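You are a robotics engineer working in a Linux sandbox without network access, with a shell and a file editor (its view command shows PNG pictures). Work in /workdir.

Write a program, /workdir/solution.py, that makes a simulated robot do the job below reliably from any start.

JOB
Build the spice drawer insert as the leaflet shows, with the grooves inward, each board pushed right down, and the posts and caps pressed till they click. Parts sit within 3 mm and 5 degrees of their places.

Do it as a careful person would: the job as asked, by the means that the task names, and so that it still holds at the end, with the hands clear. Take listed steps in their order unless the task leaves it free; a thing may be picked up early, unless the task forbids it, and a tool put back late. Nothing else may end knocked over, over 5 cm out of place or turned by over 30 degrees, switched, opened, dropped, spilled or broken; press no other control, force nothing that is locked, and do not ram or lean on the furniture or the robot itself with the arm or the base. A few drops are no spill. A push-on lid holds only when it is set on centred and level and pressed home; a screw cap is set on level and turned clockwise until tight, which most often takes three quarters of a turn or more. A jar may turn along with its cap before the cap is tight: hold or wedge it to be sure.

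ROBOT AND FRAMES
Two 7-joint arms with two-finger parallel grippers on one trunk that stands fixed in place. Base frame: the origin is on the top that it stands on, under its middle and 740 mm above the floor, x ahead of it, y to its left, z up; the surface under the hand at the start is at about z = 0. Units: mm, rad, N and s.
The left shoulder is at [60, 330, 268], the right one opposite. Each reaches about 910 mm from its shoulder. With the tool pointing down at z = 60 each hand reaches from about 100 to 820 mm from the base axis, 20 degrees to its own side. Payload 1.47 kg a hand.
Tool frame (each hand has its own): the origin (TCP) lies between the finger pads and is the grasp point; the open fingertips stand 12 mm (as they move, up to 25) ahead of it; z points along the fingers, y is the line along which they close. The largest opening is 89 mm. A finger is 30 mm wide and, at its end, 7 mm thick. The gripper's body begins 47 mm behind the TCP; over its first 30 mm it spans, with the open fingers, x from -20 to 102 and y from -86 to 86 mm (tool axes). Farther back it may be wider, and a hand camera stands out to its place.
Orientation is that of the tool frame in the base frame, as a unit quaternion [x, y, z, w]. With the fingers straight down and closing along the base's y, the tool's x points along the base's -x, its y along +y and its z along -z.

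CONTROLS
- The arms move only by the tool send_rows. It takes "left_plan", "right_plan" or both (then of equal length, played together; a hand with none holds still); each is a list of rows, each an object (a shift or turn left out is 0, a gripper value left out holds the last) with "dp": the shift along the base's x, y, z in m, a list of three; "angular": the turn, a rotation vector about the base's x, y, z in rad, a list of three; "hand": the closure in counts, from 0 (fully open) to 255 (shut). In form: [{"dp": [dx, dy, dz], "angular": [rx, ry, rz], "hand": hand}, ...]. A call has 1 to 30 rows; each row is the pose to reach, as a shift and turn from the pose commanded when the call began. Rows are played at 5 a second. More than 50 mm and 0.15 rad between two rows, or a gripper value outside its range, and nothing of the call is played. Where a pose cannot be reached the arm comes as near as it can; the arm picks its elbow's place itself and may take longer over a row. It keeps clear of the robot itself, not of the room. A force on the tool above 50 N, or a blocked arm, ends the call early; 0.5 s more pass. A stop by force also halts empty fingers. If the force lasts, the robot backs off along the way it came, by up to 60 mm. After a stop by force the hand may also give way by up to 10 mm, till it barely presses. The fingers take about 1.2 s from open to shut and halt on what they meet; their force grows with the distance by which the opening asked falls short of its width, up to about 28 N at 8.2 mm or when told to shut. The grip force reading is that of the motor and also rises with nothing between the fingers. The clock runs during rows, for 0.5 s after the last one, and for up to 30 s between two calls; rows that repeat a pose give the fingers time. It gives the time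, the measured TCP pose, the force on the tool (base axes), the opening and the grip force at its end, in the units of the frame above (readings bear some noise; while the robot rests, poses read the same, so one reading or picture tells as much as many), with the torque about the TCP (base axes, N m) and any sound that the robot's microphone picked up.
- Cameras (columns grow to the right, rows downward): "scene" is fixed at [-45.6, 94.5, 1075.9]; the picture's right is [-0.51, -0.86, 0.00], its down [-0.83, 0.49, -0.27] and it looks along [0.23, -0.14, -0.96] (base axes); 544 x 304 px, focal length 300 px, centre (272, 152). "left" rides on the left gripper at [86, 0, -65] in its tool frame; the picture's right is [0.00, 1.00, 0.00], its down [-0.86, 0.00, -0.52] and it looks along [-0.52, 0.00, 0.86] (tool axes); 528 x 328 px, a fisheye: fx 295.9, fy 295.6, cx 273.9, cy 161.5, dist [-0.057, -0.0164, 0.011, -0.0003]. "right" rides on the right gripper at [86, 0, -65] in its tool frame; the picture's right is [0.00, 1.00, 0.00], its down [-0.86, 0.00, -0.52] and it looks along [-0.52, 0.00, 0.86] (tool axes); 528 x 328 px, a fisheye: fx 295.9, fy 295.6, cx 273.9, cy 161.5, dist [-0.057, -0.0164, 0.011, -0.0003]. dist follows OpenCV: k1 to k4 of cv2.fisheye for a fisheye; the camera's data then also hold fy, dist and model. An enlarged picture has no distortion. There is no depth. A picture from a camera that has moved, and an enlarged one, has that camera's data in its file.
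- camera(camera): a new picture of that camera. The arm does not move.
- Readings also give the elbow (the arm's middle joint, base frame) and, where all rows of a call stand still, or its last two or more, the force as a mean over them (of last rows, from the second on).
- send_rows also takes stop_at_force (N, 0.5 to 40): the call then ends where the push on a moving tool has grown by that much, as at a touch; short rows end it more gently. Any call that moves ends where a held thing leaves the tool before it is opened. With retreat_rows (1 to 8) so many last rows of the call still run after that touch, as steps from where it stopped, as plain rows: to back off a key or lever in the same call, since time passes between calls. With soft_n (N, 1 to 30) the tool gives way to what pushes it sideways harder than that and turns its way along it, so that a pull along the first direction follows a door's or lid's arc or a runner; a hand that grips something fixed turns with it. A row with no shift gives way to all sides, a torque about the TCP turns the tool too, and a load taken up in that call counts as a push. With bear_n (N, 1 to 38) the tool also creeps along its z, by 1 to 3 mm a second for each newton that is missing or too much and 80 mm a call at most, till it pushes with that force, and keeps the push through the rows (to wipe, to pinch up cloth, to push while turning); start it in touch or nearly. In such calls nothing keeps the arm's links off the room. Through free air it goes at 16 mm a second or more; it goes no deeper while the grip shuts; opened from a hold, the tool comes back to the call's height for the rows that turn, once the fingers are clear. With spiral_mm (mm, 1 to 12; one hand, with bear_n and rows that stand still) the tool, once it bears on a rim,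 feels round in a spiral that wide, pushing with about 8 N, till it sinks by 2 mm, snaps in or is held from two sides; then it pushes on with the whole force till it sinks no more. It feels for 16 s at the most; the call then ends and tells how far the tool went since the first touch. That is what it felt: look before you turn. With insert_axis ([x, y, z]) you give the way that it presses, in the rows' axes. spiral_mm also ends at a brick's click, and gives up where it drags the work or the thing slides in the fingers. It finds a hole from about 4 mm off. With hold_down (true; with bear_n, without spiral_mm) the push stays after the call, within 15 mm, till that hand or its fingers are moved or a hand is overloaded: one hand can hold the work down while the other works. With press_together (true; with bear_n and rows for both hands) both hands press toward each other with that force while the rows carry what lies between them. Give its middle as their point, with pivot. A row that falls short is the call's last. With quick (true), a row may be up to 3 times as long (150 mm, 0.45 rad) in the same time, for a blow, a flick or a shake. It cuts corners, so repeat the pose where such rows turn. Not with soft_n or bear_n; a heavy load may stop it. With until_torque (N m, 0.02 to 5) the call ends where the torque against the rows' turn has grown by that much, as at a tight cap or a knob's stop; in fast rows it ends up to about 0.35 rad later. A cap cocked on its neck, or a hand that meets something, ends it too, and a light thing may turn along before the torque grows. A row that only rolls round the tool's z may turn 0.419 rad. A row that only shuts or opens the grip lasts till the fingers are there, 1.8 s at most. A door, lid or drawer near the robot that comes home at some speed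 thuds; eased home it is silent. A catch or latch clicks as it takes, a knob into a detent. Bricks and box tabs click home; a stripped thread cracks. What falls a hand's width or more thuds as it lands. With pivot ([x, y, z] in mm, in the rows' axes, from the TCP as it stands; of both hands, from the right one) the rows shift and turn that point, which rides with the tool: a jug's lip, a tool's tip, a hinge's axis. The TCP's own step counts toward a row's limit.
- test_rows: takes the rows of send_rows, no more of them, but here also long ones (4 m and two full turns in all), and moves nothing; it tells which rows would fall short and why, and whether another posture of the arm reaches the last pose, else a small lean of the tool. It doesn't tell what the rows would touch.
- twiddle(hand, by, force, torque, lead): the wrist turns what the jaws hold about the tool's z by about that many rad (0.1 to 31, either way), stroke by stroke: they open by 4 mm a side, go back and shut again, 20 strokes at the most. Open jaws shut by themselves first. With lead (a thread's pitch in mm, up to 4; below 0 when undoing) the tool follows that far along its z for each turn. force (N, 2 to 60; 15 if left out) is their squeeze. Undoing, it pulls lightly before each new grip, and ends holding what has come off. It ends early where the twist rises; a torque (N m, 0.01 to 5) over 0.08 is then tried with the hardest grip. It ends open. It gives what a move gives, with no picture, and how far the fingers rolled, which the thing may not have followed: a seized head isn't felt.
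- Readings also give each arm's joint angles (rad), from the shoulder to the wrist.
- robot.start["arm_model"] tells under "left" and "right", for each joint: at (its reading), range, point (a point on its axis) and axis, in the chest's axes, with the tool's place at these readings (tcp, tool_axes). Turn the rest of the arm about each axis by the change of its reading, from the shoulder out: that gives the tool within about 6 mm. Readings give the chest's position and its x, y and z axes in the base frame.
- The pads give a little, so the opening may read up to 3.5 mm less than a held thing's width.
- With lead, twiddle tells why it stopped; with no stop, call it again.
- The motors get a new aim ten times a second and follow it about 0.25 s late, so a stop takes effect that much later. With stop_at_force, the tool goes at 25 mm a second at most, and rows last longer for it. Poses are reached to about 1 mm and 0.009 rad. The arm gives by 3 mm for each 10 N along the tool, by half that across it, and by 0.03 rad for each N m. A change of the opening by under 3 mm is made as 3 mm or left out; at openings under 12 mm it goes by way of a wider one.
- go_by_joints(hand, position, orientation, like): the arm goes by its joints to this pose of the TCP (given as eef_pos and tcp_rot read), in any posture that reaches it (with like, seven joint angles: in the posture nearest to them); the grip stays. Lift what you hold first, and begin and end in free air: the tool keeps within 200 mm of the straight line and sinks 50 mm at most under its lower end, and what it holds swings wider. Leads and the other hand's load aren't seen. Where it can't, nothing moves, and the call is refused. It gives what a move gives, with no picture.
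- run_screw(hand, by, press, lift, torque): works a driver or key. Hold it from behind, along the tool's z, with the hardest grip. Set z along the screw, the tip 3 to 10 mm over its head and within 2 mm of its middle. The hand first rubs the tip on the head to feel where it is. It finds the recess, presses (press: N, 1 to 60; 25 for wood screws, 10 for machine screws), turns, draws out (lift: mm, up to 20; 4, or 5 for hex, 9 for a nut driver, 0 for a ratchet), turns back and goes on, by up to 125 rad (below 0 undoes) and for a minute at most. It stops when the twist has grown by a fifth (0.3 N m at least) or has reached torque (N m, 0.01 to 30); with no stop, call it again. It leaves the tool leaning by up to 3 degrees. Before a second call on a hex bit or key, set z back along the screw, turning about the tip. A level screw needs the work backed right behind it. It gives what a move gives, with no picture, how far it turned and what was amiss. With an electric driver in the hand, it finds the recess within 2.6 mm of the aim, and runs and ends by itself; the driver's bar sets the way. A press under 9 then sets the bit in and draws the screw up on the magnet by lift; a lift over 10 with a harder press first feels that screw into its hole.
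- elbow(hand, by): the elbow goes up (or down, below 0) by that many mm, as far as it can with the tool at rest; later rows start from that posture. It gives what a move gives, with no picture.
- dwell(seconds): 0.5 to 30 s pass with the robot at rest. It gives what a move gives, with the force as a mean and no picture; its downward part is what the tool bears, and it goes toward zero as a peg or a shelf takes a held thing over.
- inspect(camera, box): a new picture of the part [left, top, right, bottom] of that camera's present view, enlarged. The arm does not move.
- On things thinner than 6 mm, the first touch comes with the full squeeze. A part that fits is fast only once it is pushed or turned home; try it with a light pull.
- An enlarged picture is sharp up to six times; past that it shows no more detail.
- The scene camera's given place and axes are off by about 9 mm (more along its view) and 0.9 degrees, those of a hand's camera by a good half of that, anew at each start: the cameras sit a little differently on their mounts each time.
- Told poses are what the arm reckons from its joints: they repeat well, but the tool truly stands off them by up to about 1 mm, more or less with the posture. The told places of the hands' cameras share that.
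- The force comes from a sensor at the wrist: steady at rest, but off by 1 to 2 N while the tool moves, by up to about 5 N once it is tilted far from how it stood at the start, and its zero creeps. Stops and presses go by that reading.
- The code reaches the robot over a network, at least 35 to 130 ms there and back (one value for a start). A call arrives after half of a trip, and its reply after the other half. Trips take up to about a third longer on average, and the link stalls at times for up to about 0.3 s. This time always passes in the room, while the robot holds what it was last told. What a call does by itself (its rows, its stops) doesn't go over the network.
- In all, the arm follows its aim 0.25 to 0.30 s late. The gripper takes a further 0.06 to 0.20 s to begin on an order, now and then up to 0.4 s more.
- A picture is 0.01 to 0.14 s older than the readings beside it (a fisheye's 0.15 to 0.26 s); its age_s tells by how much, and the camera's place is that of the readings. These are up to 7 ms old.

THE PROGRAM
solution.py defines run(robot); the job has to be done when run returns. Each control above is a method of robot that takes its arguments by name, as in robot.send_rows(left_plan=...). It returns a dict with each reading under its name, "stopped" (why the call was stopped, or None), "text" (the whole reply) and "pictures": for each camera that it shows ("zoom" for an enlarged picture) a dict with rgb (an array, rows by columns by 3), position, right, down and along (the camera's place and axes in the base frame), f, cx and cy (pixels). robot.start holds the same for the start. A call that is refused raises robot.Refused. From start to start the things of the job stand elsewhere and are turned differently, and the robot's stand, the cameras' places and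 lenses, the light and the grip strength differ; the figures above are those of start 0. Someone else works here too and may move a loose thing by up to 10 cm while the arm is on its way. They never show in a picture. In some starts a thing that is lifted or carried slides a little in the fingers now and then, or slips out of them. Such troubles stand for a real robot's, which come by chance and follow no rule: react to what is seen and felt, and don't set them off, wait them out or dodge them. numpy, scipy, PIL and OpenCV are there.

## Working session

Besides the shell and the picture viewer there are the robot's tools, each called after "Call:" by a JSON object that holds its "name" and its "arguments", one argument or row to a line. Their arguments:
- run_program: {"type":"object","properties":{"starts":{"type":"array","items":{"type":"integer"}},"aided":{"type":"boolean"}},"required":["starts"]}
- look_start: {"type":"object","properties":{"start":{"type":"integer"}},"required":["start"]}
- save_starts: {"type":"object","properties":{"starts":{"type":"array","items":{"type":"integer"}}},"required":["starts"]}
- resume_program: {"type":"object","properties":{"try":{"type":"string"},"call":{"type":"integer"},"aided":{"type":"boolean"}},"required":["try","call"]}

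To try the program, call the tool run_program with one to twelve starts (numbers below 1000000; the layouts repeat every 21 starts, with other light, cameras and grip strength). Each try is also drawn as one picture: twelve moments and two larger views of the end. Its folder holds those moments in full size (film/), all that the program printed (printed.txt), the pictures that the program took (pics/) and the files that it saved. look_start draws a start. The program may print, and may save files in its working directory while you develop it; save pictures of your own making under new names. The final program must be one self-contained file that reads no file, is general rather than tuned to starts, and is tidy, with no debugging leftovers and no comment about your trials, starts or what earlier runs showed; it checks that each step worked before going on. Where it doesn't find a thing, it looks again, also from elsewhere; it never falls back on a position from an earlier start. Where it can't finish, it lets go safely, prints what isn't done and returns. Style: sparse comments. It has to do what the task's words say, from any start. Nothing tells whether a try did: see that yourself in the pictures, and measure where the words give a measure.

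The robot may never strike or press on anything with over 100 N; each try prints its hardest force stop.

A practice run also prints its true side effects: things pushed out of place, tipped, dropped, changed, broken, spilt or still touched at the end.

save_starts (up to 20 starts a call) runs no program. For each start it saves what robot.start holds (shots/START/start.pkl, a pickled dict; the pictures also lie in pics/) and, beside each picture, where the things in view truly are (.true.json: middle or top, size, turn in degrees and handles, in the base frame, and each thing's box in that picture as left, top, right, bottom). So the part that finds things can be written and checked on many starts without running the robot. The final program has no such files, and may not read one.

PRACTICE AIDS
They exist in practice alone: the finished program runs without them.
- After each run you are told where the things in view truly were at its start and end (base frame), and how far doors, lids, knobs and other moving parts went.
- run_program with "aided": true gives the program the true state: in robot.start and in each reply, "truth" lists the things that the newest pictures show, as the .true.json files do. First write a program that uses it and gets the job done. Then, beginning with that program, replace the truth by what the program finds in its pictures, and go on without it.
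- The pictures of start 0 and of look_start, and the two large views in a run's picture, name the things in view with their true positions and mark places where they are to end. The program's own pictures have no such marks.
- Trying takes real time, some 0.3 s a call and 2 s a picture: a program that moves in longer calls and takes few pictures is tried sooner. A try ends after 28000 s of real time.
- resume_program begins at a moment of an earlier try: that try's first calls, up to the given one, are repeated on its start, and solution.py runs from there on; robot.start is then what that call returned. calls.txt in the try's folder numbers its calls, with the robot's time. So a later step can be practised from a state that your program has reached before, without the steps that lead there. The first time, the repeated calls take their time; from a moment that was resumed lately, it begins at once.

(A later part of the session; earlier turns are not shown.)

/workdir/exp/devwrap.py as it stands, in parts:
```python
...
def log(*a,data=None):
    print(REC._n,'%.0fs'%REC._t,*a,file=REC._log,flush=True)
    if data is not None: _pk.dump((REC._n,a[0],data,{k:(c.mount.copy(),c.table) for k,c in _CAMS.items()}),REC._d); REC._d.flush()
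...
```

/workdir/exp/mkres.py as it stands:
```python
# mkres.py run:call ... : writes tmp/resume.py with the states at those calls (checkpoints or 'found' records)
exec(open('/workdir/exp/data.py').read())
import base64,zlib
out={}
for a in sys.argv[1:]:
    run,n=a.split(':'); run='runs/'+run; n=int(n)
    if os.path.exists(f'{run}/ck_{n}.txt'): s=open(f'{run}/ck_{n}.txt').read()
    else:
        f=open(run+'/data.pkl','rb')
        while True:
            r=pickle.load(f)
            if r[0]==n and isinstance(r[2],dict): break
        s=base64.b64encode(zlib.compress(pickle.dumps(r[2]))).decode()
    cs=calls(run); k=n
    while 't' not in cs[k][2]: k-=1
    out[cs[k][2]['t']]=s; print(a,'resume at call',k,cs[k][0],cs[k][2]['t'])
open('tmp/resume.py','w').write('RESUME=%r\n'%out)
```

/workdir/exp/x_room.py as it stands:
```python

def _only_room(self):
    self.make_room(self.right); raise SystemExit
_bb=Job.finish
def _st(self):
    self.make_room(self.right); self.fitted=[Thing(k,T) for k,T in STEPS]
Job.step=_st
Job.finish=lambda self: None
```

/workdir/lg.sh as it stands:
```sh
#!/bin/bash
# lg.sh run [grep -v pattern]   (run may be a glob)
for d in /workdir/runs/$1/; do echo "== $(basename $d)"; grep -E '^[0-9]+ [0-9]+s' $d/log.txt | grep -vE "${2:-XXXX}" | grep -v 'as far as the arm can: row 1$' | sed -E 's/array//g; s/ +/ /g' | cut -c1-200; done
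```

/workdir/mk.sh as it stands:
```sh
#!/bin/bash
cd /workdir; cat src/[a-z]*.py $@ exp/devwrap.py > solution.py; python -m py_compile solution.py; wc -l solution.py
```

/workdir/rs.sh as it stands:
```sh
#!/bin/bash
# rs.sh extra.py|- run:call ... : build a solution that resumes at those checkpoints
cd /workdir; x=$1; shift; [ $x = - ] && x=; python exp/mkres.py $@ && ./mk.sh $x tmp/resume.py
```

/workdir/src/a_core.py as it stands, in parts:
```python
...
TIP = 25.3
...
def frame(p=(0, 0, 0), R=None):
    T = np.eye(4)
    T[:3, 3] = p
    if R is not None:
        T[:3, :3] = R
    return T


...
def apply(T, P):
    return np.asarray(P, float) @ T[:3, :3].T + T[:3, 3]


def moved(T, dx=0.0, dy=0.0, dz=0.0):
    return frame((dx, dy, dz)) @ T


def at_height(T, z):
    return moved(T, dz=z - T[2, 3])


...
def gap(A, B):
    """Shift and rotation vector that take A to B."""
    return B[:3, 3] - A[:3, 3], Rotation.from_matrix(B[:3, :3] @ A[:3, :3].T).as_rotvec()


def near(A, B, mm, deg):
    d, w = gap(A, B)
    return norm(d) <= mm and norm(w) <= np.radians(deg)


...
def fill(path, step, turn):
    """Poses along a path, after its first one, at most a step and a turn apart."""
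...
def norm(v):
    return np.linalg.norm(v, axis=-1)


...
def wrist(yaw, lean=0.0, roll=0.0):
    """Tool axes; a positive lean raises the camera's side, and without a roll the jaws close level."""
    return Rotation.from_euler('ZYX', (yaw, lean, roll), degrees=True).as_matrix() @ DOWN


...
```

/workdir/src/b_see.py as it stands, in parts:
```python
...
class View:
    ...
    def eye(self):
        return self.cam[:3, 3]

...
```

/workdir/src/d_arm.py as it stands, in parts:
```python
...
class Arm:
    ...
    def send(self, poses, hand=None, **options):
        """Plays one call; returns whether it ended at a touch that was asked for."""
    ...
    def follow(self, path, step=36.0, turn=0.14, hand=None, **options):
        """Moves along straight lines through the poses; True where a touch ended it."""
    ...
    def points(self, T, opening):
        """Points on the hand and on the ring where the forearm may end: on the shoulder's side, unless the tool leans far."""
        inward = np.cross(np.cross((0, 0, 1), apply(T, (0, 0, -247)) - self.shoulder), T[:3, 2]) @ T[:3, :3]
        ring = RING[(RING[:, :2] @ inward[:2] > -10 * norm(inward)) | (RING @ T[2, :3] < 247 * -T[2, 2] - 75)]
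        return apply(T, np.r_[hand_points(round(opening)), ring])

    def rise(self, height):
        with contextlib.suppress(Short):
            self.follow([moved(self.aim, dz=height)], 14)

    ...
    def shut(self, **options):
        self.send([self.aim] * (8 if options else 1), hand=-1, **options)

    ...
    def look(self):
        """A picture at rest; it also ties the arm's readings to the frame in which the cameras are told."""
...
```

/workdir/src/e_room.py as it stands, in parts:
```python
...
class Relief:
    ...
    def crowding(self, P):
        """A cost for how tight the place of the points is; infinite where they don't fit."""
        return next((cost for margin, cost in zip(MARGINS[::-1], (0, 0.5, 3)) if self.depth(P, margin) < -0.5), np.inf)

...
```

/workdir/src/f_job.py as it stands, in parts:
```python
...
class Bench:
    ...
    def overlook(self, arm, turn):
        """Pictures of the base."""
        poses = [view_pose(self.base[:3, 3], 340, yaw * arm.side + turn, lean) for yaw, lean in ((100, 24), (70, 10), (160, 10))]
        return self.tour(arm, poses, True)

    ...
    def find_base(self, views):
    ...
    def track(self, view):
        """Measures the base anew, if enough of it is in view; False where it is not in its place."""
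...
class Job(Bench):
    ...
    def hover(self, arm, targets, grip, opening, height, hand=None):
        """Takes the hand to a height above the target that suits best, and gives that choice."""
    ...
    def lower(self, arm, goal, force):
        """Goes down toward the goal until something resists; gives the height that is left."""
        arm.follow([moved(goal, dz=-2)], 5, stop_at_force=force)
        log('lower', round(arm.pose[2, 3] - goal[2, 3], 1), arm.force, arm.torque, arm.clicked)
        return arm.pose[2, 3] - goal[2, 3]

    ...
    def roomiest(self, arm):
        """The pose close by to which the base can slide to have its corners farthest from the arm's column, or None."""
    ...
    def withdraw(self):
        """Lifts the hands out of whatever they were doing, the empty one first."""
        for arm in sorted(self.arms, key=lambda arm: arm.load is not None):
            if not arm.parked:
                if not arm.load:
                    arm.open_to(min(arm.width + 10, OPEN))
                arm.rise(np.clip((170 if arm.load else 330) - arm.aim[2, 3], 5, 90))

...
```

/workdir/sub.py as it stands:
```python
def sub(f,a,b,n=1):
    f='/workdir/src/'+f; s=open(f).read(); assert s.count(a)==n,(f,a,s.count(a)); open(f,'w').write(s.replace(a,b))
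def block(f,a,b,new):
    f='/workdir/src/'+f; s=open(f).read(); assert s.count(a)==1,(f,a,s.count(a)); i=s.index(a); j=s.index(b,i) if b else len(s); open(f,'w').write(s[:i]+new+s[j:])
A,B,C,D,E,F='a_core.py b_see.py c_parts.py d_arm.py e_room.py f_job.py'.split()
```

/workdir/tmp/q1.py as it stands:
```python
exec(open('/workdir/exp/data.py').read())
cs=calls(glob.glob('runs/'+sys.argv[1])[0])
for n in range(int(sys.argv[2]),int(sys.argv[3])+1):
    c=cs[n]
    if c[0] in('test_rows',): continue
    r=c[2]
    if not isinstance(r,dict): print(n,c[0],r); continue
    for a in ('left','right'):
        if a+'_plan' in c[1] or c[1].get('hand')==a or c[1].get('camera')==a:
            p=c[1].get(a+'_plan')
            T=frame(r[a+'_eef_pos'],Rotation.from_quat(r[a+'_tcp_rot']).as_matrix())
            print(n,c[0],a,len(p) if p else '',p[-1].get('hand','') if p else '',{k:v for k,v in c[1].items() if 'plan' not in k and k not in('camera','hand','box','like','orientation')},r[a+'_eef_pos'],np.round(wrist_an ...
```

```bash
cd /workdir && cat > tmp/ed53.py <<'EOF'
import sys; sys.path.insert(0,'/workdir')
from sub import *
block(F,"    def make_room(self, arm):","    def withdraw(self):",'''    def shove(self, arm, shift):
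        """Slides the base under the shut fingertips, as far as it goes easily; False if it is no longer in its place."""
        relief, hands = self.relief(), []
        for x, yaw in itertools.product((0, 35, -35), range(-180, 180, 30)):
            T = frame(apply(self.base, (x, 0, TIP + 3)), wrist(yaw))
            hands.append((abs(x) / 10 + relief.crowding(arm.points(T, 0) + shift), T, None))
        T = self.hover(arm, hands, np.eye(4), 0, 130, 0).tool
        arm.shut()
        if not self.track(arm.look()):
            return False
        arm.follow([moved(T, dz=15)], 20)
        self.lower(arm, moved(T, dz=-6), 3)
        start = arm.pose
        with contextlib.suppress(Trouble):
            arm.send([arm.aim] * 3, bear_n=20)
            for Q in fill([start, moved(start, *shift)], 4, 1):
                arm.send([at_height(Q, arm.aim[2, 3])], bear_n=20)
                log('shove', gap(start, arm.pose)[0], arm.force)
                if norm(arm.force[:2]) > 18:
                    break
        self.base = moved(self.base, *gap(start, arm.pose)[0][:2])
        arm.rise(30)
        return True

    def make_room(self, arm):
        """Moves the base a little where a corner lies too close to the arm's column."""
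        goal = self.roomiest(arm)
        for _ in range(3):
            if goal is None or near(self.base, goal, 7, 45):
                break
            shift = gap(self.base, goal)[0]
            shoved = self.shove(arm, shift)
            self.find_base(self.overlook(arm, 0))
            log('slid', shoved, shift, gap(goal, self.base))
            if not shoved or norm(gap(self.base, goal)[0]) > norm(shift):
                goal = self.roomiest(arm)
        self.settled = self.base

''')
EOF
python tmp/ed53.py && ./lg.sh 049_start50 | head -40; ./rs.sh exp/x_room.py 049_start50:84
```

```text
== 049_start50
55 68s cal left 4 [ 251.08 -188.1 10.97] 87.12 1.0 [ 0.42 0.54 -3.14 9.28 -5.34 -2.81]
84 103s cal right 6 [ 250.08 -187.82 11.17] 86.95 1.0 [-4.42 -0.07 -5.85 -1.59 1.02 -4.16]
84 103s loose [('capC', 4), ('long dividerB', 2), ('long sideB', 2), ('postL', 3), ('postS', 1), ('short dividerB', 3), ('short sideB', 2)]
84 103s STEP 0 post
84 103s room 89
88 124s lower 3.7 [-0.4 -0.8 2.1] [0.11 0.08 0.02] False
90 128s STOP stopped in row 10 (right hand): the force on the tool passed its limit at 59 N (the readings are from after the stop); the commanded pose is now the measured one
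90 128s SETBACK stopped in row 10 (right hand): the force on the tool passed its limit at 59 N (the readings are from after the stop); the commanded pose is now the measured one
92 130s STEP 0 post
94 130s plan right post 0 [0. 0.5 0. ] [200. 190.] [-90. -0. -0.] [-93. -0. -0.]
99 135s examine post 1 (([-0.22, 0.23, -1.54]), 0.3)
104 142s grip post 22 22.1 [ 0.83 -0.09 -0.77] [ 0.4 -0.1 0. ]
110 147s held post [0 0 0] yaw 0 tilt 0
110 147s track [ 0.35 -5.3 0. ] 1.8 0.16
110 147s SETBACK the base is not where it was
115 152s held post [1 1 0] yaw 0 tilt 24
119 155s held post [0 0 0] yaw 0 tilt 10
123 160s held post [1 1 0] yaw 0 tilt 10
123 160s base [16.65 39.54 0. ] 0.7 [0.1, 1.0, 1.0, 1.0]
123 160s STEP 0 post
127 166s lower 17.2 [ 0.1 -0.5 1. ] [0. 0.02 0. ] False
131 169s plan right post 0 [1.2 0.5 0.5] [ 269. -147.] [-152. -15. -0.] [-92. -15. 0.]
136 172s examine post 1 (([1.48, 0.28, 0.88]), -0.2)
141 178s grip post 22 22.1 [ 0.5 0.12 -0.38] [ 0. -0.1 -0.1]
147 184s held post [-1 1 2] yaw 0 tilt 0
147 184s track [ 0.81 -0.1 0. ] 0.13 0.93
147 184s align [ 0.37 -0.51 -41.16] [-0.32 -2.62 2.61]
151 188s held post [-1 0 2] yaw 0 tilt 0
151 188s track [ 0.6 -0.86 0. ] -0.35 0.95
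151 188s align [ 1.48 -0.03 -0.16] [-0.37 -2.71 -4. ]
154 190s held post [-1 0 2] yaw 0 tilt 0
154 190s track [ 0.16 -0.48 0. ] -0.15 0.93
154 190s align [ 1.02 0.11 -0.16] [-0.37 -2.67 -6.34]
156 192s lower 12.1 [ 0.1 -0.5 0.8] [ 0.08 0.06 -0.03] False
157 196s rub 1.2 0.0 [-1.4 -2.1 8.8]
158 197s lower 12.0 [-0.1 -0.5 0.5] [ 0.06 0.06 -0.03] False
159 200s rub 1.2 0.0 [-1.2 -2.2 8.8]
160 201s lower 12.0 [-0.2 -0.3 0.4] [ 0.06 0.02 -0.02] False
161 205s rub 2.2 0.0 [ 0.4 -1.9 8.4]
049_start50:84 resume at call 83 dwell 103.0
2270 solution.py
```

Call:
{"name": "resume_program", "arguments": {
  "try": "049_start50",
  "call": 83,
  "aided": true
}}

```text
start 50: the program ran to its end; ended at 159 s after 59 calls; force stops 0; side effects: none; picture: runs/055_start50/film.png
truly, at the start (base frame, mm): insert base middle [250.0, -188.0, 6.0], turned -93.0 degrees; long side middle [310.0, 55.0, 28.0], turned 0.0 degrees; short side middle [275.0, -380.0, 28.0], turned 0.0 degrees; long divider middle [310.0, 125.0, 25.0], turned 0.0 degrees; long side middle [310.0, 20.0, 28.0], turned 0.0 degrees; short side middle [275.0, -415.0, 28.0], turned -180.0 degrees; long divider middle [310.0, 90.0, 25.0], turned 0.0 degrees; short divider middle [275.0, -450.0, 25.0], turned 0.0 degrees; short divider middle [275.0, -485.0, 25.0], turned 0.0 degrees; short divider middle [275.0, -520.0, 25.0], turned 0.0 degrees; corner post middle [200.0, 190.0, 39.0], turned -90.0 degrees; post cap middle [237.0, -642.0, 8.0], turned -116.0 degrees; corner post middle [219.0, 272.0, 11.0], turned -13.0 degrees; post cap middle [361.0, -646.0, 8.0], turned 80.0 degrees; corner post middle [322.0, 245.0, 11.0], turned -6.0 degrees; post cap middle [404.0, -567.0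, 8.0], turned -125.0 degrees
truly, at the end (base frame, mm): insert base middle [277.0, -161.0, 6.0], turned -87.0 degrees; long side middle [310.0, 55.0, 28.0], turned 0.0 degrees; short side middle [275.0, -380.0, 28.0], turned 0.0 degrees; long divider middle [310.0, 125.0, 25.0], turned 0.0 degrees; long side middle [310.0, 20.0, 28.0], turned 0.0 degrees; short side middle [275.0, -415.0, 28.0], turned -180.0 degrees; long divider middle [310.0, 90.0, 25.0], turned 0.0 degrees; short divider middle [275.0, -450.0, 25.0], turned 0.0 degrees; short divider middle [275.0, -485.0, 25.0], turned 0.0 degrees; short divider middle [275.0, -520.0, 25.0], turned 0.0 degrees; corner post middle [200.0, 190.0, 39.0], turned -90.0 degrees; post cap middle [237.0, -642.0, 8.0], turned -116.0 degrees; corner post middle [219.0, 272.0, 11.0], turned -13.0 degrees; post cap middle [361.0, -646.0, 8.0], turned 80.0 degrees; corner post middle [322.0, 245.0, 11.0], turned -6.0 degrees; post cap middle [404.0, -567.0, 8.0], turned -125.0 degrees
```

```bash
cd /workdir && ./lg.sh 055_start50; python tmp/q1.py 055_start50 84 145 2>&1 | head -70
```

```text
== 055_start50
84 0s STEP 0 post
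84 0s room 89
90 107s track [-0.06 0.13 0. ] 0.01 1.0
92 111s lower 2.5 [ 0.3 -0.3 1.4] [0.01 0.03 0. ] False
94 113s shove [4.4 3.4 0. ] [-0.6 -4.7 17. ]
95 114s shove [ 4.4 3.5 -0.1] [ -5.1 -10.4 24.4]
96 115s shove [ 9.9 11.1 -0.1] [-0.1 -4.3 16.8]
97 116s shove [10. 11.1 -0.2] [-6.2 -3.3 21.8]
98 116s shove [10.6 11.8 0. ] [-12.2 -8.3 24.7]
99 117s shove [19.5 16.6 0. ] [-3.5 -8.4 16.9]
100 118s shove [19.8 18.6 -0.1] [ -4.8 -11.4 21.8]
101 119s shove [21. 22.7 0. ] [ -5.3 -10.4 19.7]
102 120s shove [25.1 26. -0.1] [-8.9 -8. 19.8]
103 120s shove [31. 30. 0.1] [-2.2 -2.6 15.7]
116 132s base [-8.15 13.58 0. ] 4.4 [1.0, 1.0, 1.0, 1.0]
116 132s slid True [28. 28. 0.] (([-5.2 , 15.71, 0. ]), ([0. , 0. , 0.08]))
122 138s track [-0.11 -0.23 0. ] -0.01 1.0
124 142s lower 2.7 [ 0. -0.1 0.1] [ 0.01 0. -0.01] False
126 144s shove [ 0.3 -0.1 -0.2] [-9.2 2.1 19.6]
127 144s shove [ 5.1 -4.2 -0.1] [-2.8 7. 13.8]
128 145s shove [ 5. -10.6 -0.2] [ 1.5 2.2 18.3]
129 146s shove [ 5.3 -10.7 -0.3] [ 1.5 6.7 16.4]
130 147s shove [ 4. -17. -0.4] [-0.5 2.7 21.5]
143 159s base [-0.7 0.59 0. ] 1.7 [1.0, 1.0, 1.0, 1.0]
143 159s slid True [ 5.2 -15.71 0. ] (([-2.01, -0.93, 0. ]), ([0. , 0. , 0.11]))
143 159s real 67 s, cpu 4 s
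87 send_rows right 8 254 {} [249.8, -189.2, 169.7] [-150.    0.    0.] F [0.0, -0.2, 0.1] T [0.01, 0.01, -0.01] w 0.0  []
88 send_rows right 1 255 {} [250.3, -188.9, 169.9] [-150.    0.   -0.] F [0.4, -0.3, -0.1] T [0.03, 0.06, 0.0] w 0.0  []
90 camera right   {} [250.3, -188.9, 169.8] [-150.    0.   -0.] F [0.3, -0.2, 0.0] T [0.02, 0.05, 0.0] w 0.0  []
91 send_rows right 6  {} [250.3, -188.8, 54.4] [-150.   -0.   -0.] F [0.1, 0.1, 0.0] T [-0.03, 0.03, -0.01] w 0.0  []
92 send_rows right 5  {'stop_at_force': 3} [250.7, -188.4, 36.2] [-150.   -0.   -0.] F [0.3, -0.3, 1.4] T [0.01, 0.03, 0.0] w 0.0 stopped in row 5 (right hand): the force on the tool changed by as muc []
93 send_rows right 3  {'bear_n': 20} [251.0, -188.2, 36.1] [-150.   -0.   -0.] F [-4.4, -6.7, 20.1] T [-0.08, 0.02, 0.02] w 0.0  []
94 send_rows right 1  {'bear_n': 20} [255.1, -185.0, 36.2] [-150.   -0.    0.] F [-0.6, -4.7, 17.0] T [-0.1, 0.04, 0.07] w 0.0  []
95 send_rows right 1  {'bear_n': 20} [255.1, -184.9, 36.1] [-150.   -0.    0.] F [-5.1, -10.4, 24.4] T [-0.14, -0.04, 0.05] w 0.0  []
96 send_rows right 1  {'bear_n': 20} [260.6, -177.3, 36.1] [-150.   -0.   -0.] F [-0.1, -4.3, 16.8] T [-0.11, 0.0, 0.0] w 0.0  []
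97 send_rows right 1  {'bear_n': 20} [260.7, -177.3, 36.0] [-150.   -0.   -0.] F [-6.2, -3.3, 21.8] T [0.06, -0.06, -0.04] w 0.0  []
98 send_rows right 1  {'bear_n': 20} [261.3, -176.6, 36.2] [-150.   -1.   -0.] F [-12.2, -8.3, 24.7] T [0.01, -0.01, -0.02] w 0.0  []
99 send_rows right 1  {'bear_n': 20} [270.2, -171.8, 36.2] [-150.   -0.    0.] F [-3.5, -8.4, 16.9] T [-0.09, -0.02, -0.01] w 0.0  []
100 send_rows right 1  {'bear_n': 20} [270.5, -169.8, 36.1] [-150.   -0.    0.] F [-4.8, -11.4, 21.8] T [-0.17, 0.0, -0.1] w 0.0  []
101 send_rows right 1  {'bear_n': 20} [271.7, -165.7, 36.2] [-150.   -0.   -0.] F [-5.3, -10.4, 19.7] T [-0.05, -0.04, -0.1] w 0.0  []
102 send_rows right 1  {'bear_n': 20} [275.8, -162.4, 36.1] [-150.   -0.   -0.] F [-8.9, -8.0, 19.8] T [0.0, -0.04, -0.04] w 0.0  []
103 send_rows right 1  {'bear_n': 20} [281.7, -158.4, 36.3] [-150.    0.   -0.] F [-2.2, -2.6, 15.7] T [-0.09, 0.06, -0.08] w 0.0  []
104 send_rows right 3  {} [279.2, -159.3, 60.9] [-150.   -0.   -0.] F [0.0, -0.1, 0.0] T [0.0, -0.01, -0.01] w 0.0  []
106 send_rows right 9 0 {} [272.8, -204.1, 256.9] [-100.   24.    0.] F [0.3, 0.1, 0.1] T [-0.05, 0.05, 0.02] w 88.8  []
108 camera right   {} [273.0, -203.9, 256.7] [-100.   24.   -0.] F [0.4, 0.2, -0.1] T [-0.04, 0.07, 0.03] w 88.8  []
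110 send_rows right 5 0 {} [276.1, -144.1, 260.6] [-70.  10.   0.] F [0.2, -0.1, -0.1] T [0.01, 0.03, 0.0] w 88.8  []
112 camera right   {} [276.1, -144.6, 260.6] [-70.  10.   0.] F [0.1, -0.1, -0.1] T [0.0, 0.02, 0.0] w 88.8  []
114 send_rows right 13 0 {} [295.8, -153.3, 260.9] [-160.   10.   -0.] F [0.0, -0.1, -0.3] T [0.01, -0.01, 0.0] w 88.8  []
116 camera right   {} [295.8, -153.3, 260.8] [-160.   10.   -0.] F [0.0, -0.1, -0.2] T [0.01, -0.01, 0.0] w 88.8  []
119 send_rows right 5 254 {} [273.0, -145.4, 169.5] [-150.   -0.    0.] F [0.1, 0.0, 0.0] T [-0.02, 0.01, 0.0] w 0.0  []
120 send_rows right 1 255 {} [273.0, -145.5, 169.6] [-150.   -0.    0.] F [0.0, 0.0, -0.1] T [-0.01, 0.0, -0.01] w 0.0  []
122 camera right   {} [273.1, -145.4, 169.7] [-150.   -0.    0.] F [0.1, -0.1, -0.1] T [0.0, 0.01, 0.0] w 0.0  []
123 send_rows right 6  {} [273.0, -145.0, 55.3] [-150.    0.   -0.] F [-0.1, -0.2, 0.2] T [0.03, -0.02, 0.0] w 0.0  []
124 send_rows right 5  {'stop_at_force': 3} [273.4, -144.9, 36.4] [-150.    0.   -0.] F [0.0, -0.1, 0.1] T [0.01, 0.0, -0.01] w 0.0 stopped in row 5 (right hand): the force on the tool changed by as muc []
125 send_rows right 3  {'bear_n': 20} [273.6, -144.8, 36.2] [-150.   -0.   -0.] F [-6.9, -5.8, 21.6] T [-0.13, 0.18, 0.0] w 0.0  []
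126 send_rows right 1  {'bear_n': 20} [273.7, -145.0, 36.2] [-150.   -0.   -0.] F [-9.2, 2.1, 19.6] T [0.01, 0.3, -0.07] w 0.0  []
127 send_rows right 1  {'bear_n': 20} [278.5, -149.1, 36.3] [-150.    0.   -0.] F [-2.8, 7.0, 13.8] T [0.08, 0.29, -0.1] w 0.0  []
128 send_rows right 1  {'bear_n': 20} [278.4, -155.5, 36.2] [-150.    1.    0.] F [1.5, 2.2, 18.3] T [-0.05, 0.25, -0.05] w 0.0  []
129 send_rows right 1  {'bear_n': 20} [278.7, -155.6, 36.1] [-150.    0.   -0.] F [1.5, 6.7, 16.4] T [0.05, 0.2, -0.03] w 0.0  []
130 send_rows right 1  {'bear_n': 20} [277.4, -161.9, 36.0] [-150.    0.   -0.] F [-0.5, 2.7, 21.5] T [-0.03, 0.15, -0.06] w 0.0  []
131 send_rows right 3  {} [272.8, -167.0, 57.6] [-150.   -0.    0.] F [0.2, 0.0, -0.1] T [0.0, 0.02, -0.01] w 0.0  []
133 send_rows right 9 0 {} [268.3, -207.1, 256.8] [-100.   24.   -0.] F [0.3, 0.3, -0.4] T [-0.02, 0.04, 0.01] w 88.3  []
135 camera right   {} [268.7, -206.9, 256.6] [-100.   24.   -0.] F [0.2, 0.2, -0.2] T [-0.03, 0.04, 0.02] w 88.3  []
137 send_rows right 5 0 {} [271.2, -147.4, 260.2] [-70.  10.   0.] F [0.1, -0.1, -0.1] T [0.0, 0.02, 0.0] w 88.3  []
139 camera right   {} [271.5, -147.4, 260.7] [-70.  10.   0.] F [0.1, -0.2, -0.3] T [0.03, 0.02, 0.0] w 88.3  []
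141 send_rows right 13 0 {} [291.1, -157.1, 260.6] [-160.   10.   -0.] F [0.2, -0.3, 0.3] T [0.03, 0.04, 0.01] w 88.3  []
143 camera right   {} [291.4, -157.1, 260.9] [-160.   10.   -0.] F [0.2, 0.0, 0.2] T [-0.01, 0.04, 0.0] w 88.3  []
Traceback (most recent call last):
  File "/workdir/tmp/q1.py", line 4, in <module>
    c=cs[n]
      ~~^^^
IndexError: list index out of range
```

```bash
cd /workdir && ls runs/055_start50 runs/055_start50/film; cat tmp/mv.py; ./lg.sh 054_start50 | head -40; cat exp/x_room2.py; ./lg.sh 052_start44; ./lg.sh 053_start58
```

```text
runs/055_start50:
calls.pkl
calls.txt
ck_84.txt
data.pkl
film
film.png
log.txt
pics
printed.txt
solution.py

runs/055_start50/film:
00_102s.png
01_107s.png
02_113s.png
03_113s.png
04_120s.png
05_127s.png
06_134s.png
07_141s.png
08_150s.png
09_150s.png
10_159s.png
11_159s.png
exec(open('/workdir/exp/data.py').read())
# mv.py run n: things whose true place changes in the calls before n
cs=calls(glob.glob('runs/'+sys.argv[1])[0]); n=int(sys.argv[2]); back=int(sys.argv[3]) if len(sys.argv)>3 else 8
last=None
for k in range(n-back,n+1):
    r=cs[k][2]
    if isinstance(r,dict) and r.get('truth'):
        s={(t['name'],tuple(t['centre']),t['tilt']) for t in r['truth']}
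        if last is not None and s!=last and cs[k][0] not in('camera',): print(k,cs[k][0],'gone',sorted(last-s)[:3],'new',sorted(s-last)[:3])
        last=s
== 054_start50
84 0s STEP 0 post
84 0s room 89
89 108s lower 2.9 [-0.3 -0.3 0.5] [ 0.04 -0.04 -0.01] False
92 110s at [ 256.56 -183.06 35.7 ] [-1.7 -4.3 15.2] [ 0.2 -0.36 0.58 3.02 0.44 0.46 -0.17] [([261.0, -154.0, 6.0], -91.0)]
94 111s at [ 261.36 -177.46 35.8 ] [ 0.7 -2.3 18.5] [ 0.18 -0.33 0.59 3. 0.42 0.45 -0.16] [([265.0, -148.0, 6.0], -90.0)]
96 112s at [ 262.66 -176.16 36. ] [-8.3 -8.4 26.8] [ 0.18 -0.33 0.6 2.99 0.41 0.46 -0.15] [([266.0, -147.0, 6.0], -90.0)]
98 114s at [ 265.76 -173.26 36. ] [-5.1 -9.3 19.8] [ 0.16 -0.31 0.6 2.98 0.4 0.45 -0.13] [([269.0, -145.0, 6.0], -89.0)]
99 115s STOP stopped in row 2 (right hand): the force on the tool passed its limit at 50 N (the readings are from after the stop); the commanded pose is now the measured one
99 115s T stopped in row 2 (right hand): the force on the tool passed its limit at 50 N (the readings are from after the stop); the commanded pose is now the measured one
100 115s at [ 266.26 -172.76 35.9 ] [0.3 0.2 1. ] [ 0.16 -0.3 0.6 2.98 0.4 0.45 -0.14] [([269.0, -145.0, 6.0], -89.0)]
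101 116s STOP stopped in row 2 (right hand): the force on the tool passed its limit at 58 N (the readings are from after the stop); the commanded pose is now the measured one
101 116s T stopped in row 2 (right hand): the force on the tool passed its limit at 58 N (the readings are from after the stop); the commanded pose is now the measured one
102 116s at [ 266.86 -171.96 36.3 ] [ 0.2 -0.4 -0.3] [ 0.16 -0.3 0.6 2.97 0.39 0.45 -0.13] [([271.0, -145.0, 6.0], -89.0)]
103 117s STOP stopped in row 2 (right hand): the force on the tool passed its limit at 50 N (the readings are from after the stop); the commanded pose is now the measured one
103 117s T stopped in row 2 (right hand): the force on the tool passed its limit at 50 N (the readings are from after the stop); the commanded pose is now the measured one
104 117s at [ 267.26 -171.66 36. ] [ 0.2 -0.2 0. ] [ 0.16 -0.3 0.6 2.97 0.39 0.45 -0.13] [([271.0, -145.0, 6.0], -89.0)]
105 118s real 21 s, cpu 0 s

def _st(self):
    arm=self.right; goal=self.roomiest(arm); shift=gap(self.base,goal)[0]
    T=frame(apply(self.base,(0,0,TIP+3)),wrist(-150))
    T=self.hover(arm,[(0,T,None)],np.eye(4),0,12,0).tool
    arm.shut(); self.lower(arm,moved(T,dz=-6),3); arm.send([arm.aim]*3,bear_n=20)
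    for k in range(7):
        try: arm.follow([moved(arm.aim,*(shift/7))],3,bear_n=20)
        except Trouble as e: log('T',e)
        r=arm.robot.camera(camera='scene')
        log('at',arm.pose[:3,3],arm.force,arm.joints,[(t['centre'],t['yaw']) for t in r['truth'] if 'base' in t['name']])
    arm.rise(30)
    self.fitted=[Thing(k,T) for k,T in STEPS]
Job.step=_st
Job.finish=lambda self: None
== 052_start44
81 0s STEP 0 post
81 0s room 110
86 107s lower 2.1 [0. 0.1 0.2] [-0.03 0. 0.01] False
101 125s base [0.47 2.07 0. ] 1.9 [1.0, 1.0, 1.0, 1.0]
101 125s slid [44. 0. 0.] (([0.47, 2.07, 0. ]), ([0. , 0. , 0.03]))
101 125s real 28 s, cpu 2 s
== 053_start58
82 0s STEP 0 post
82 0s room 101
87 113s lower 4.6 [-0.2 0.4 -0.1] [-0.06 -0.02 -0.01] False
102 131s base [ 3.23 -0.87 0. ] -3.2 [1.0, 1.0, 1.0, 1.0]
102 131s slid [12. 40. 0.] (([ 3.23, -0.87, 0. ]), ([ 0. , 0. , -0.06]))
102 131s real 26 s, cpu 2 s
```

View /workdir/runs/055_start50/film.png

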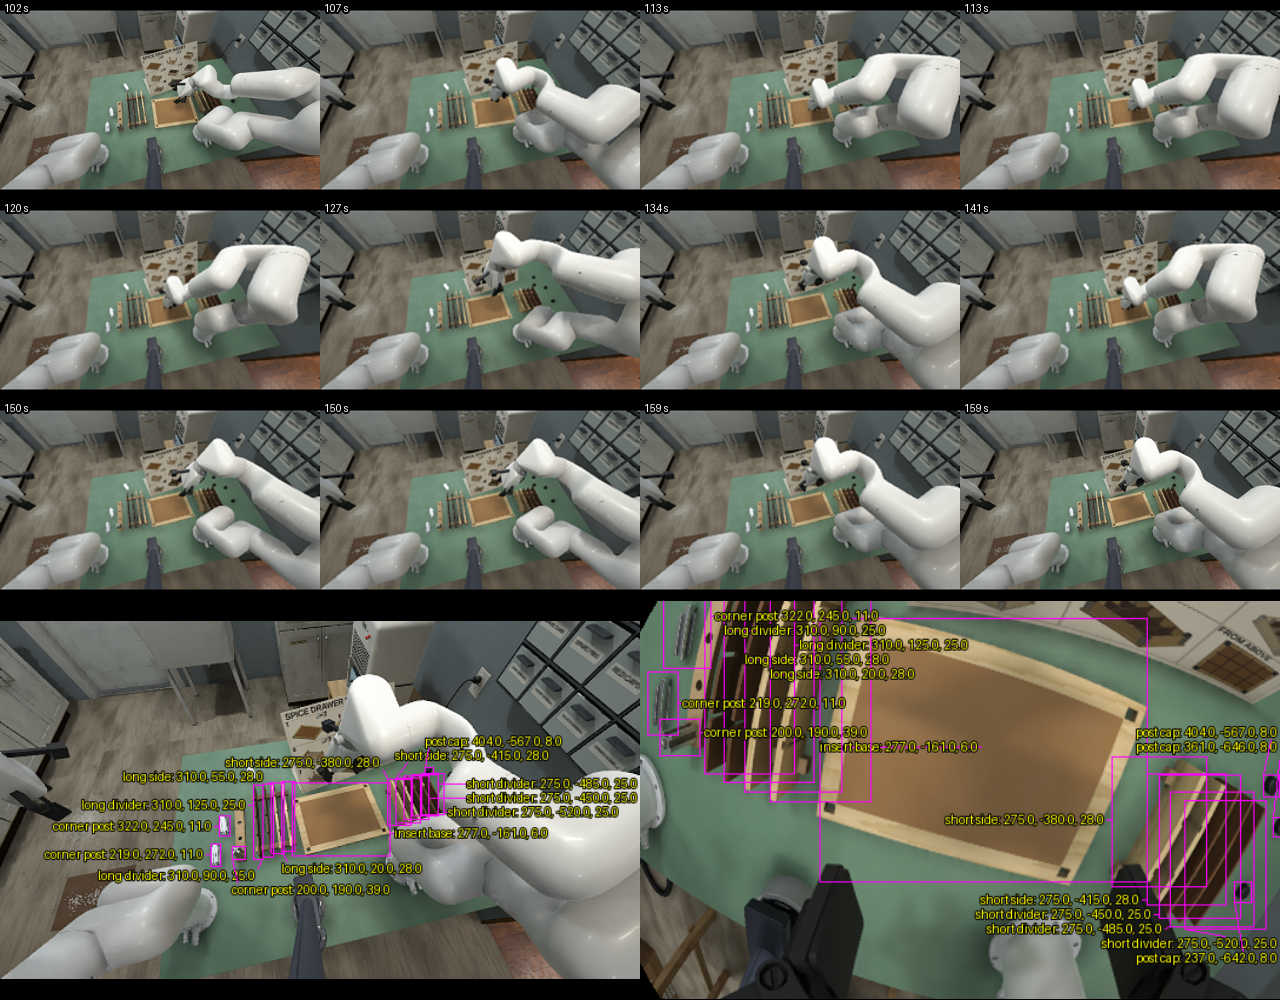

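```bash
cd /workdir && cat > tmp/ed54.py <<'EOF'
import sys; sys.path.insert(0,'/workdir')
from sub import *
block(F,"    def shove(self, arm, shift):","    def withdraw(self):",'''    def shove(self, arm, shift):
        """Slides the base under the shut fingertips, as far as it goes easily."""
        relief, hands, steps = self.relief(), [], int(norm(shift) / 4) + 1
        for x, yaw in itertools.product((0, 35, -35), range(-180, 180, 30)):
            T = frame(apply(self.base, (x, 0, TIP + 3)), wrist(yaw))
            hands.append((abs(x) / 10 + relief.crowding(arm.points(T, 0) + shift), T, None))
        T = self.hover(arm, hands, np.eye(4), 0, 12, 0).tool
        arm.shut()
        self.lower(arm, moved(T, dz=-6), 3)
        with contextlib.suppress(Trouble):
            arm.send([arm.aim] * 3, bear_n=20)
            for _ in range(steps):
                arm.send([moved(arm.aim, *(shift / steps))], bear_n=20)
                log('shove', gap(T, arm.pose)[0], arm.force)
                if norm(arm.force[:2]) > 18:
                    break
        self.base = moved(self.base, *gap(T, arm.pose)[0][:2])
        arm.rise(30)

    def make_room(self, arm):
        """Moves the base a little where a corner lies too close to the arm's column."""
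        goal = self.roomiest(arm)
        for _ in range(3):
            if goal is not None and not near(self.base, goal, 7, 180):
                self.shove(arm, gap(self.base, goal)[0])
                self.find_base(self.overlook(arm, 0))
                log('slid', gap(goal, self.base))
        self.settled = self.base

''')
EOF
python tmp/ed54.py && ./rs.sh exp/x_room.py 049_start50:84 049_start44:81 049_start58:82
```

```text
049_start50:84 resume at call 83 dwell 103.0
049_start44:81 resume at call 80 dwell 101.4
049_start58:82 resume at call 81 dwell 107.8
2261 solution.py
```

Call:
{"name": "resume_program", "arguments": {
  "try": "049_start50",
  "call": 83,
  "aided": true
}}

```text
start 50: the program ran to its end; ended at 150 s after 48 calls; force stops 1, the hardest at 131 N; side effects: none; picture: runs/056_start50/film.png
truly, at the start (base frame, mm): insert base middle [250.0, -188.0, 6.0], turned -93.0 degrees; long side middle [310.0, 55.0, 28.0], turned 0.0 degrees; short side middle [275.0, -380.0, 28.0], turned 0.0 degrees; long divider middle [310.0, 125.0, 25.0], turned 0.0 degrees; long side middle [310.0, 20.0, 28.0], turned 0.0 degrees; short side middle [275.0, -415.0, 28.0], turned -180.0 degrees; long divider middle [310.0, 90.0, 25.0], turned 0.0 degrees; short divider middle [275.0, -450.0, 25.0], turned 0.0 degrees; short divider middle [275.0, -485.0, 25.0], turned 0.0 degrees; short divider middle [275.0, -520.0, 25.0], turned 0.0 degrees; corner post middle [200.0, 190.0, 39.0], turned -90.0 degrees; post cap middle [237.0, -642.0, 8.0], turned -116.0 degrees; corner post middle [219.0, 272.0, 11.0], turned -13.0 degrees; post cap middle [361.0, -646.0, 8.0], turned 80.0 degrees; corner post middle [322.0, 245.0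, 11.0], turned -6.0 degrees; post cap middle [404.0, -567.0, 8.0], turned -125.0 degrees
truly, at the end (base frame, mm): insert base middle [278.0, -158.0, 6.0], turned -87.0 degrees; long side middle [310.0, 55.0, 28.0], turned 0.0 degrees; short side middle [275.0, -380.0, 28.0], turned 0.0 degrees; long divider middle [310.0, 125.0, 25.0], turned 0.0 degrees; long side middle [310.0, 20.0, 28.0], turned 0.0 degrees; short side middle [275.0, -415.0, 28.0], turned -180.0 degrees; long divider middle [310.0, 90.0, 25.0], turned 0.0 degrees; short divider middle [275.0, -450.0, 25.0], turned 0.0 degrees; short divider middle [275.0, -485.0, 25.0], turned 0.0 degrees; short divider middle [275.0, -520.0, 25.0], turned 0.0 degrees; corner post middle [200.0, 190.0, 39.0], turned -90.0 degrees; post cap middle [237.0, -642.0, 8.0], turned -116.0 degrees; corner post middle [219.0, 272.0, 11.0], turned -13.0 degrees; post cap middle [361.0, -646.0, 8.0], turned 80.0 degrees; corner post middle [322.0, 245.0, 11.0], turned -6.0 degrees; post cap middle [404.0, -567.0, 8.0], turned -125.0 degrees
```

Call:
{"name": "resume_program", "arguments": {
  "try": "049_start44",
  "call": 80,
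  "aided": true
}}

```text
start 44: the program ran to its end; ended at 155 s after 50 calls; force stops 1, the hardest at 54 N; side effects: none; picture: runs/057_start44/film.png
truly, at the start (base frame, mm): insert base middle [277.0, -169.0, 6.0], turned -99.0 degrees; long side middle [310.0, 55.0, 28.0], turned 0.0 degrees; short side middle [275.0, -380.0, 28.0], turned 0.0 degrees; long divider middle [310.0, 125.0, 25.0], turned 0.0 degrees; long side middle [310.0, 20.0, 28.0], turned 0.0 degrees; short side middle [275.0, -415.0, 28.0], turned -180.0 degrees; long divider middle [310.0, 90.0, 25.0], turned 0.0 degrees; short divider middle [275.0, -450.0, 25.0], turned 0.0 degrees; short divider middle [275.0, -485.0, 25.0], turned 0.0 degrees; short divider middle [275.0, -520.0, 25.0], turned 0.0 degrees; corner post middle [200.0, 190.0, 39.0], turned -90.0 degrees; post cap middle [103.0, -533.0, 8.0], turned 144.0 degrees; corner post middle [229.0, 276.0, 11.0], turned 129.0 degrees; post cap middle [172.0, -586.0, 8.0], turned 84.0 degrees; corner post middle [460.0, 263.0, 11.0], turned -34.0 degrees; post cap middle [463.0, -539.0, 8.0], turned 101.0 degrees
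truly, at the end (base frame, mm): insert base middle [323.0, -166.0, 6.0], turned -96.0 degrees; long side middle [310.0, 55.0, 28.0], turned 0.0 degrees; short side middle [275.0, -380.0, 28.0], turned 0.0 degrees; long divider middle [310.0, 125.0, 25.0], turned 0.0 degrees; long side middle [310.0, 20.0, 28.0], turned 0.0 degrees; short side middle [275.0, -415.0, 28.0], turned -180.0 degrees; long divider middle [310.0, 90.0, 25.0], turned 0.0 degrees; short divider middle [275.0, -450.0, 25.0], turned 0.0 degrees; short divider middle [275.0, -485.0, 25.0], turned 0.0 degrees; short divider middle [275.0, -520.0, 25.0], turned 0.0 degrees; corner post middle [200.0, 190.0, 39.0], turned -90.0 degrees; corner post middle [229.0, 276.0, 11.0], turned 129.0 degrees; post cap middle [172.0, -586.0, 8.0], turned 84.0 degrees; corner post middle [460.0, 263.0, 11.0], turned -34.0 degrees; post cap middle [463.0, -539.0, 8.0], turned 101.0 degrees; corner post middle [528.0, 93.0, 11.0], turned 116.0 degrees
```

```bash
cd /workdir && ./lg.sh 056_start50; ./lg.sh 057_start44
```

```text
== 056_start50
84 0s STEP 0 post
84 0s room 89
89 108s lower 2.9 [-0.3 -0.3 0.5] [ 0.04 -0.04 -0.01] False
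91 110s shove [ 5.08 3.85 -3.77] [-1.4 -4.6 17.5]
92 111s shove [ 5.28 4.25 -3.87] [-6.7 -9.4 22.5]
93 112s shove [11.08 10.85 -3.37] [-0.3 0.6 15.4]
94 112s shove [11.08 10.85 -3.47] [-7.4 -6.6 24.1]
95 113s STOP stopped in row 1 (right hand): the force on the tool passed its limit at 131 N (the readings are from after the stop); the commanded pose is now the measured one
108 125s base [ 3.15 28.86 0. ] 2.9 [0.51, 1.0, 1.0, 1.0]
108 125s slid (([-10.87, 14.11, 0. ]), ([0. , 0. , 0.05]))
113 132s lower 2.6 [0.3 0. 0. ] [0. 0.03 0. ] False
115 134s shove [ 3.73 -1.16 -3.63] [-3.9 -1.3 17.4]
116 135s shove [ 5.63 -1.66 -3.63] [-8.5 3.1 20.4]
117 136s shove [ 9.53 -4.76 -3.53] [-2. 2.3 18. ]
118 137s shove [ 9.93 -5.16 -3.63] [-8.3 7.8 21.8]
119 138s shove [13.93 -8.46 -3.23] [-2.5 8.2 15.7]
132 150s base [-3.66 -3.72 0. ] 3.6 [1.0, 1.0, 1.0, 1.0]
132 150s slid (([-0.6 , 1.94, 0. ]), ([0. , 0. , 0.11]))
132 150s real 55 s, cpu 4 s
== 057_start44
81 0s STEP 0 post
81 0s room 110
86 107s lower 2.3 [-0.3 0.1 1.3] [-0.03 0.01 0. ] False
88 110s STOP stopped in row 1 (right hand): the force on the tool passed its limit at 54 N (the readings are from after the stop); the commanded pose is now the measured one
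101 123s base [-0.5 -0.1 0. ] 0.9 [1.0, 1.0, 1.0, 1.0]
101 123s slid (([-40.8 , 1.38, 0. ]), ([0. , 0. , 0.02]))
106 130s lower 2.4 [0.4 0. 0. ] [0. 0.03 0.01] False
108 132s shove [ 5.48 2.28 -3.85] [-1.9 1. 14.5]
109 133s shove [10.58 2.68 -3.65] [ 0.1 -0.2 18.6]
110 134s shove [10.68 2.58 -3.65] [-11.7 1. 25.2]
111 135s shove [16.68 1.58 -3.85] [-2. 0.3 17.4]
112 136s shove [17.98 1.38 -3.85] [-10.1 0. 22.2]
113 137s shove [24.98 1.48 -3.65] [ 0. -0.2 16.3]
114 138s shove [25.18 1.38 -3.65] [-12.3 -2.2 27. ]
115 139s shove [31.48 0.78 -3.55] [-2.5 0.1 15.5]
116 139s shove [32.78 0.78 -3.75] [-11.4 -0.7 24.1]
117 140s shove [38.98 2.38 -3.95] [-3.3 4.1 14.1]
118 141s shove [44.98 1.88 -3.65] [-0.2 -0.5 19.4]
131 154s base [-1.74 0.58 0. ] 2.8 [1.0, 1.0, 1.0, 1.0]
131 154s slid (([2.44, 3.85, 0. ]), ([0. , 0. , 0.06]))
131 154s real 60 s, cpu 4 s
```

```bash
cd /workdir && for r in runs/0[2-4]*_start*; do s=${r##*start}; l=$(grep -m1 ' room ' $r/log.txt 2>/dev/null); [ -n "$l" ] && grep -q 'cal right' $r/log.txt && echo "$((s%21)) $r $(grep -m1 'cal right' $r/log.txt | cut -c1-60) | $l | $(grep -m2 slid $r/log.txt | cut -c1-40 | tr '\n' ' ')"; done | sort -n | awk '!s[$1]++'; grep -H "passed its limit" runs/0[2-5]*/log.txt | grep STOP | sed 's/stopped in row//; s/(the readings.*//' | cut -c1-150
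```

```text
0 runs/049_start42 82 99s cal right 6 [ 327.4  -196.35   11.17] 87.03 1.0 [ 1.3 | 82 99s room 150 | 
1 runs/049_start43 82 102s cal right 6 [ 374.2  -178.14   10.67] 99.34 1.0 [-0. | 82 102s room 150 | 
2 runs/049_start44 81 101s cal right 6 [ 276.54 -168.95   11.62] 80.71 1.0 [ 1. | 81 101s room 110 | 100 141s slid [44.  0.  0.] (array([0.28 
3 runs/049_start45 88 106s cal right 6 [ 273.22 -185.73   11.68] 97.54 1.0 [-2. | 88 106s room 137 | 107 142s slid [16.  0.  0.] (array([-0.0 
4 runs/049_start46 87 104s cal right 6 [ 290.77 -166.62   11.78] 85.03 1.0 [  0 | 87 104s room 130 | 106 141s slid [24.  0.  0.] (array([0.87 
5 runs/049_start47 87 112s cal right 6 [ 307.45 -168.06   10.31] 82.02 0.99 [ - | 87 112s room 141 | 
6 runs/049_start48 82 102s cal right 6 [ 296.2  -186.75   10.42] 85.39 0.99 [ 2 | 82 102s room 132 | 101 139s slid [20.  0.  0.] (array([-3.7 
7 runs/049_start49 88 111s cal right 6 [ 274.7  -190.57   11.08] 176.37 1.0 [-6 | 88 111s room 91 | 108 149s slid [16. 40.  0.] (array([ 3.4 
8 runs/049_start50 84 103s cal right 6 [ 250.08 -187.82   11.17] 86.95 1.0 [-4. | 84 103s room 89 | 
9 runs/049_start51 82 100s cal right 6 [ 314.72 -186.78   11.5 ] 104.97 1.0 [-5 | 82 100s room 150 | 
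15 runs/049_start57 84 103s cal right 6 [ 242.89 -190.18   11.06] 85.98 0.99 [-2 | 84 103s room 80 | 105 143s slid [44.  8.  0.] (array([-5.8 
16 runs/049_start58 82 108s cal right 6 [ 292.5  -200.67    9.68] 175.59 0.98 [  | 82 108s room 101 | 102 147s slid [12. 40.  0.] (array([ 2.2 121 169s slid [-2.29  7.98  0.  ] (array 
runs/033_start11/log.txt:106 155s STOP  8 (left hand): the force on the tool passed its limit at 50 N 
runs/041_start27/log.txt:308 379s STOP  1 (right hand): the force on the tool passed its limit at 65 N 
runs/043_start25/log.txt:237 290s STOP  1 (left hand): the force on the tool passed its limit at 50 N 
runs/043_start31/log.txt:1457 1689s STOP  9 (right hand): the force on the tool passed its limit at 50 N 
runs/043_start36/log.txt:575 684s STOP  18 (right hand): the force on the tool passed its limit at 66 N 
runs/049_start50/log.txt:90 128s STOP  10 (right hand): the force on the tool passed its limit at 59 N 
runs/050_start50/log.txt:90 112s STOP  12 (right hand): the force on the tool passed its limit at 50 N 
runs/051_start50/log.txt:91 112s STOP  11 (right hand): the force on the tool passed its limit at 61 N 
runs/054_start50/log.txt:99 115s STOP  2 (right hand): the force on the tool passed its limit at 50 N 
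runs/054_start50/log.txt:101 116s STOP  2 (right hand): the force on the tool passed its limit at 58 N 
runs/054_start50/log.txt:103 117s STOP  2 (right hand): the force on the tool passed its limit at 50 N 
runs/056_start50/log.txt:95 113s STOP  1 (right hand): the force on the tool passed its limit at 131 N 
runs/057_start44/log.txt:88 110s STOP  1 (right hand): the force on the tool passed its limit at 54 N 
```

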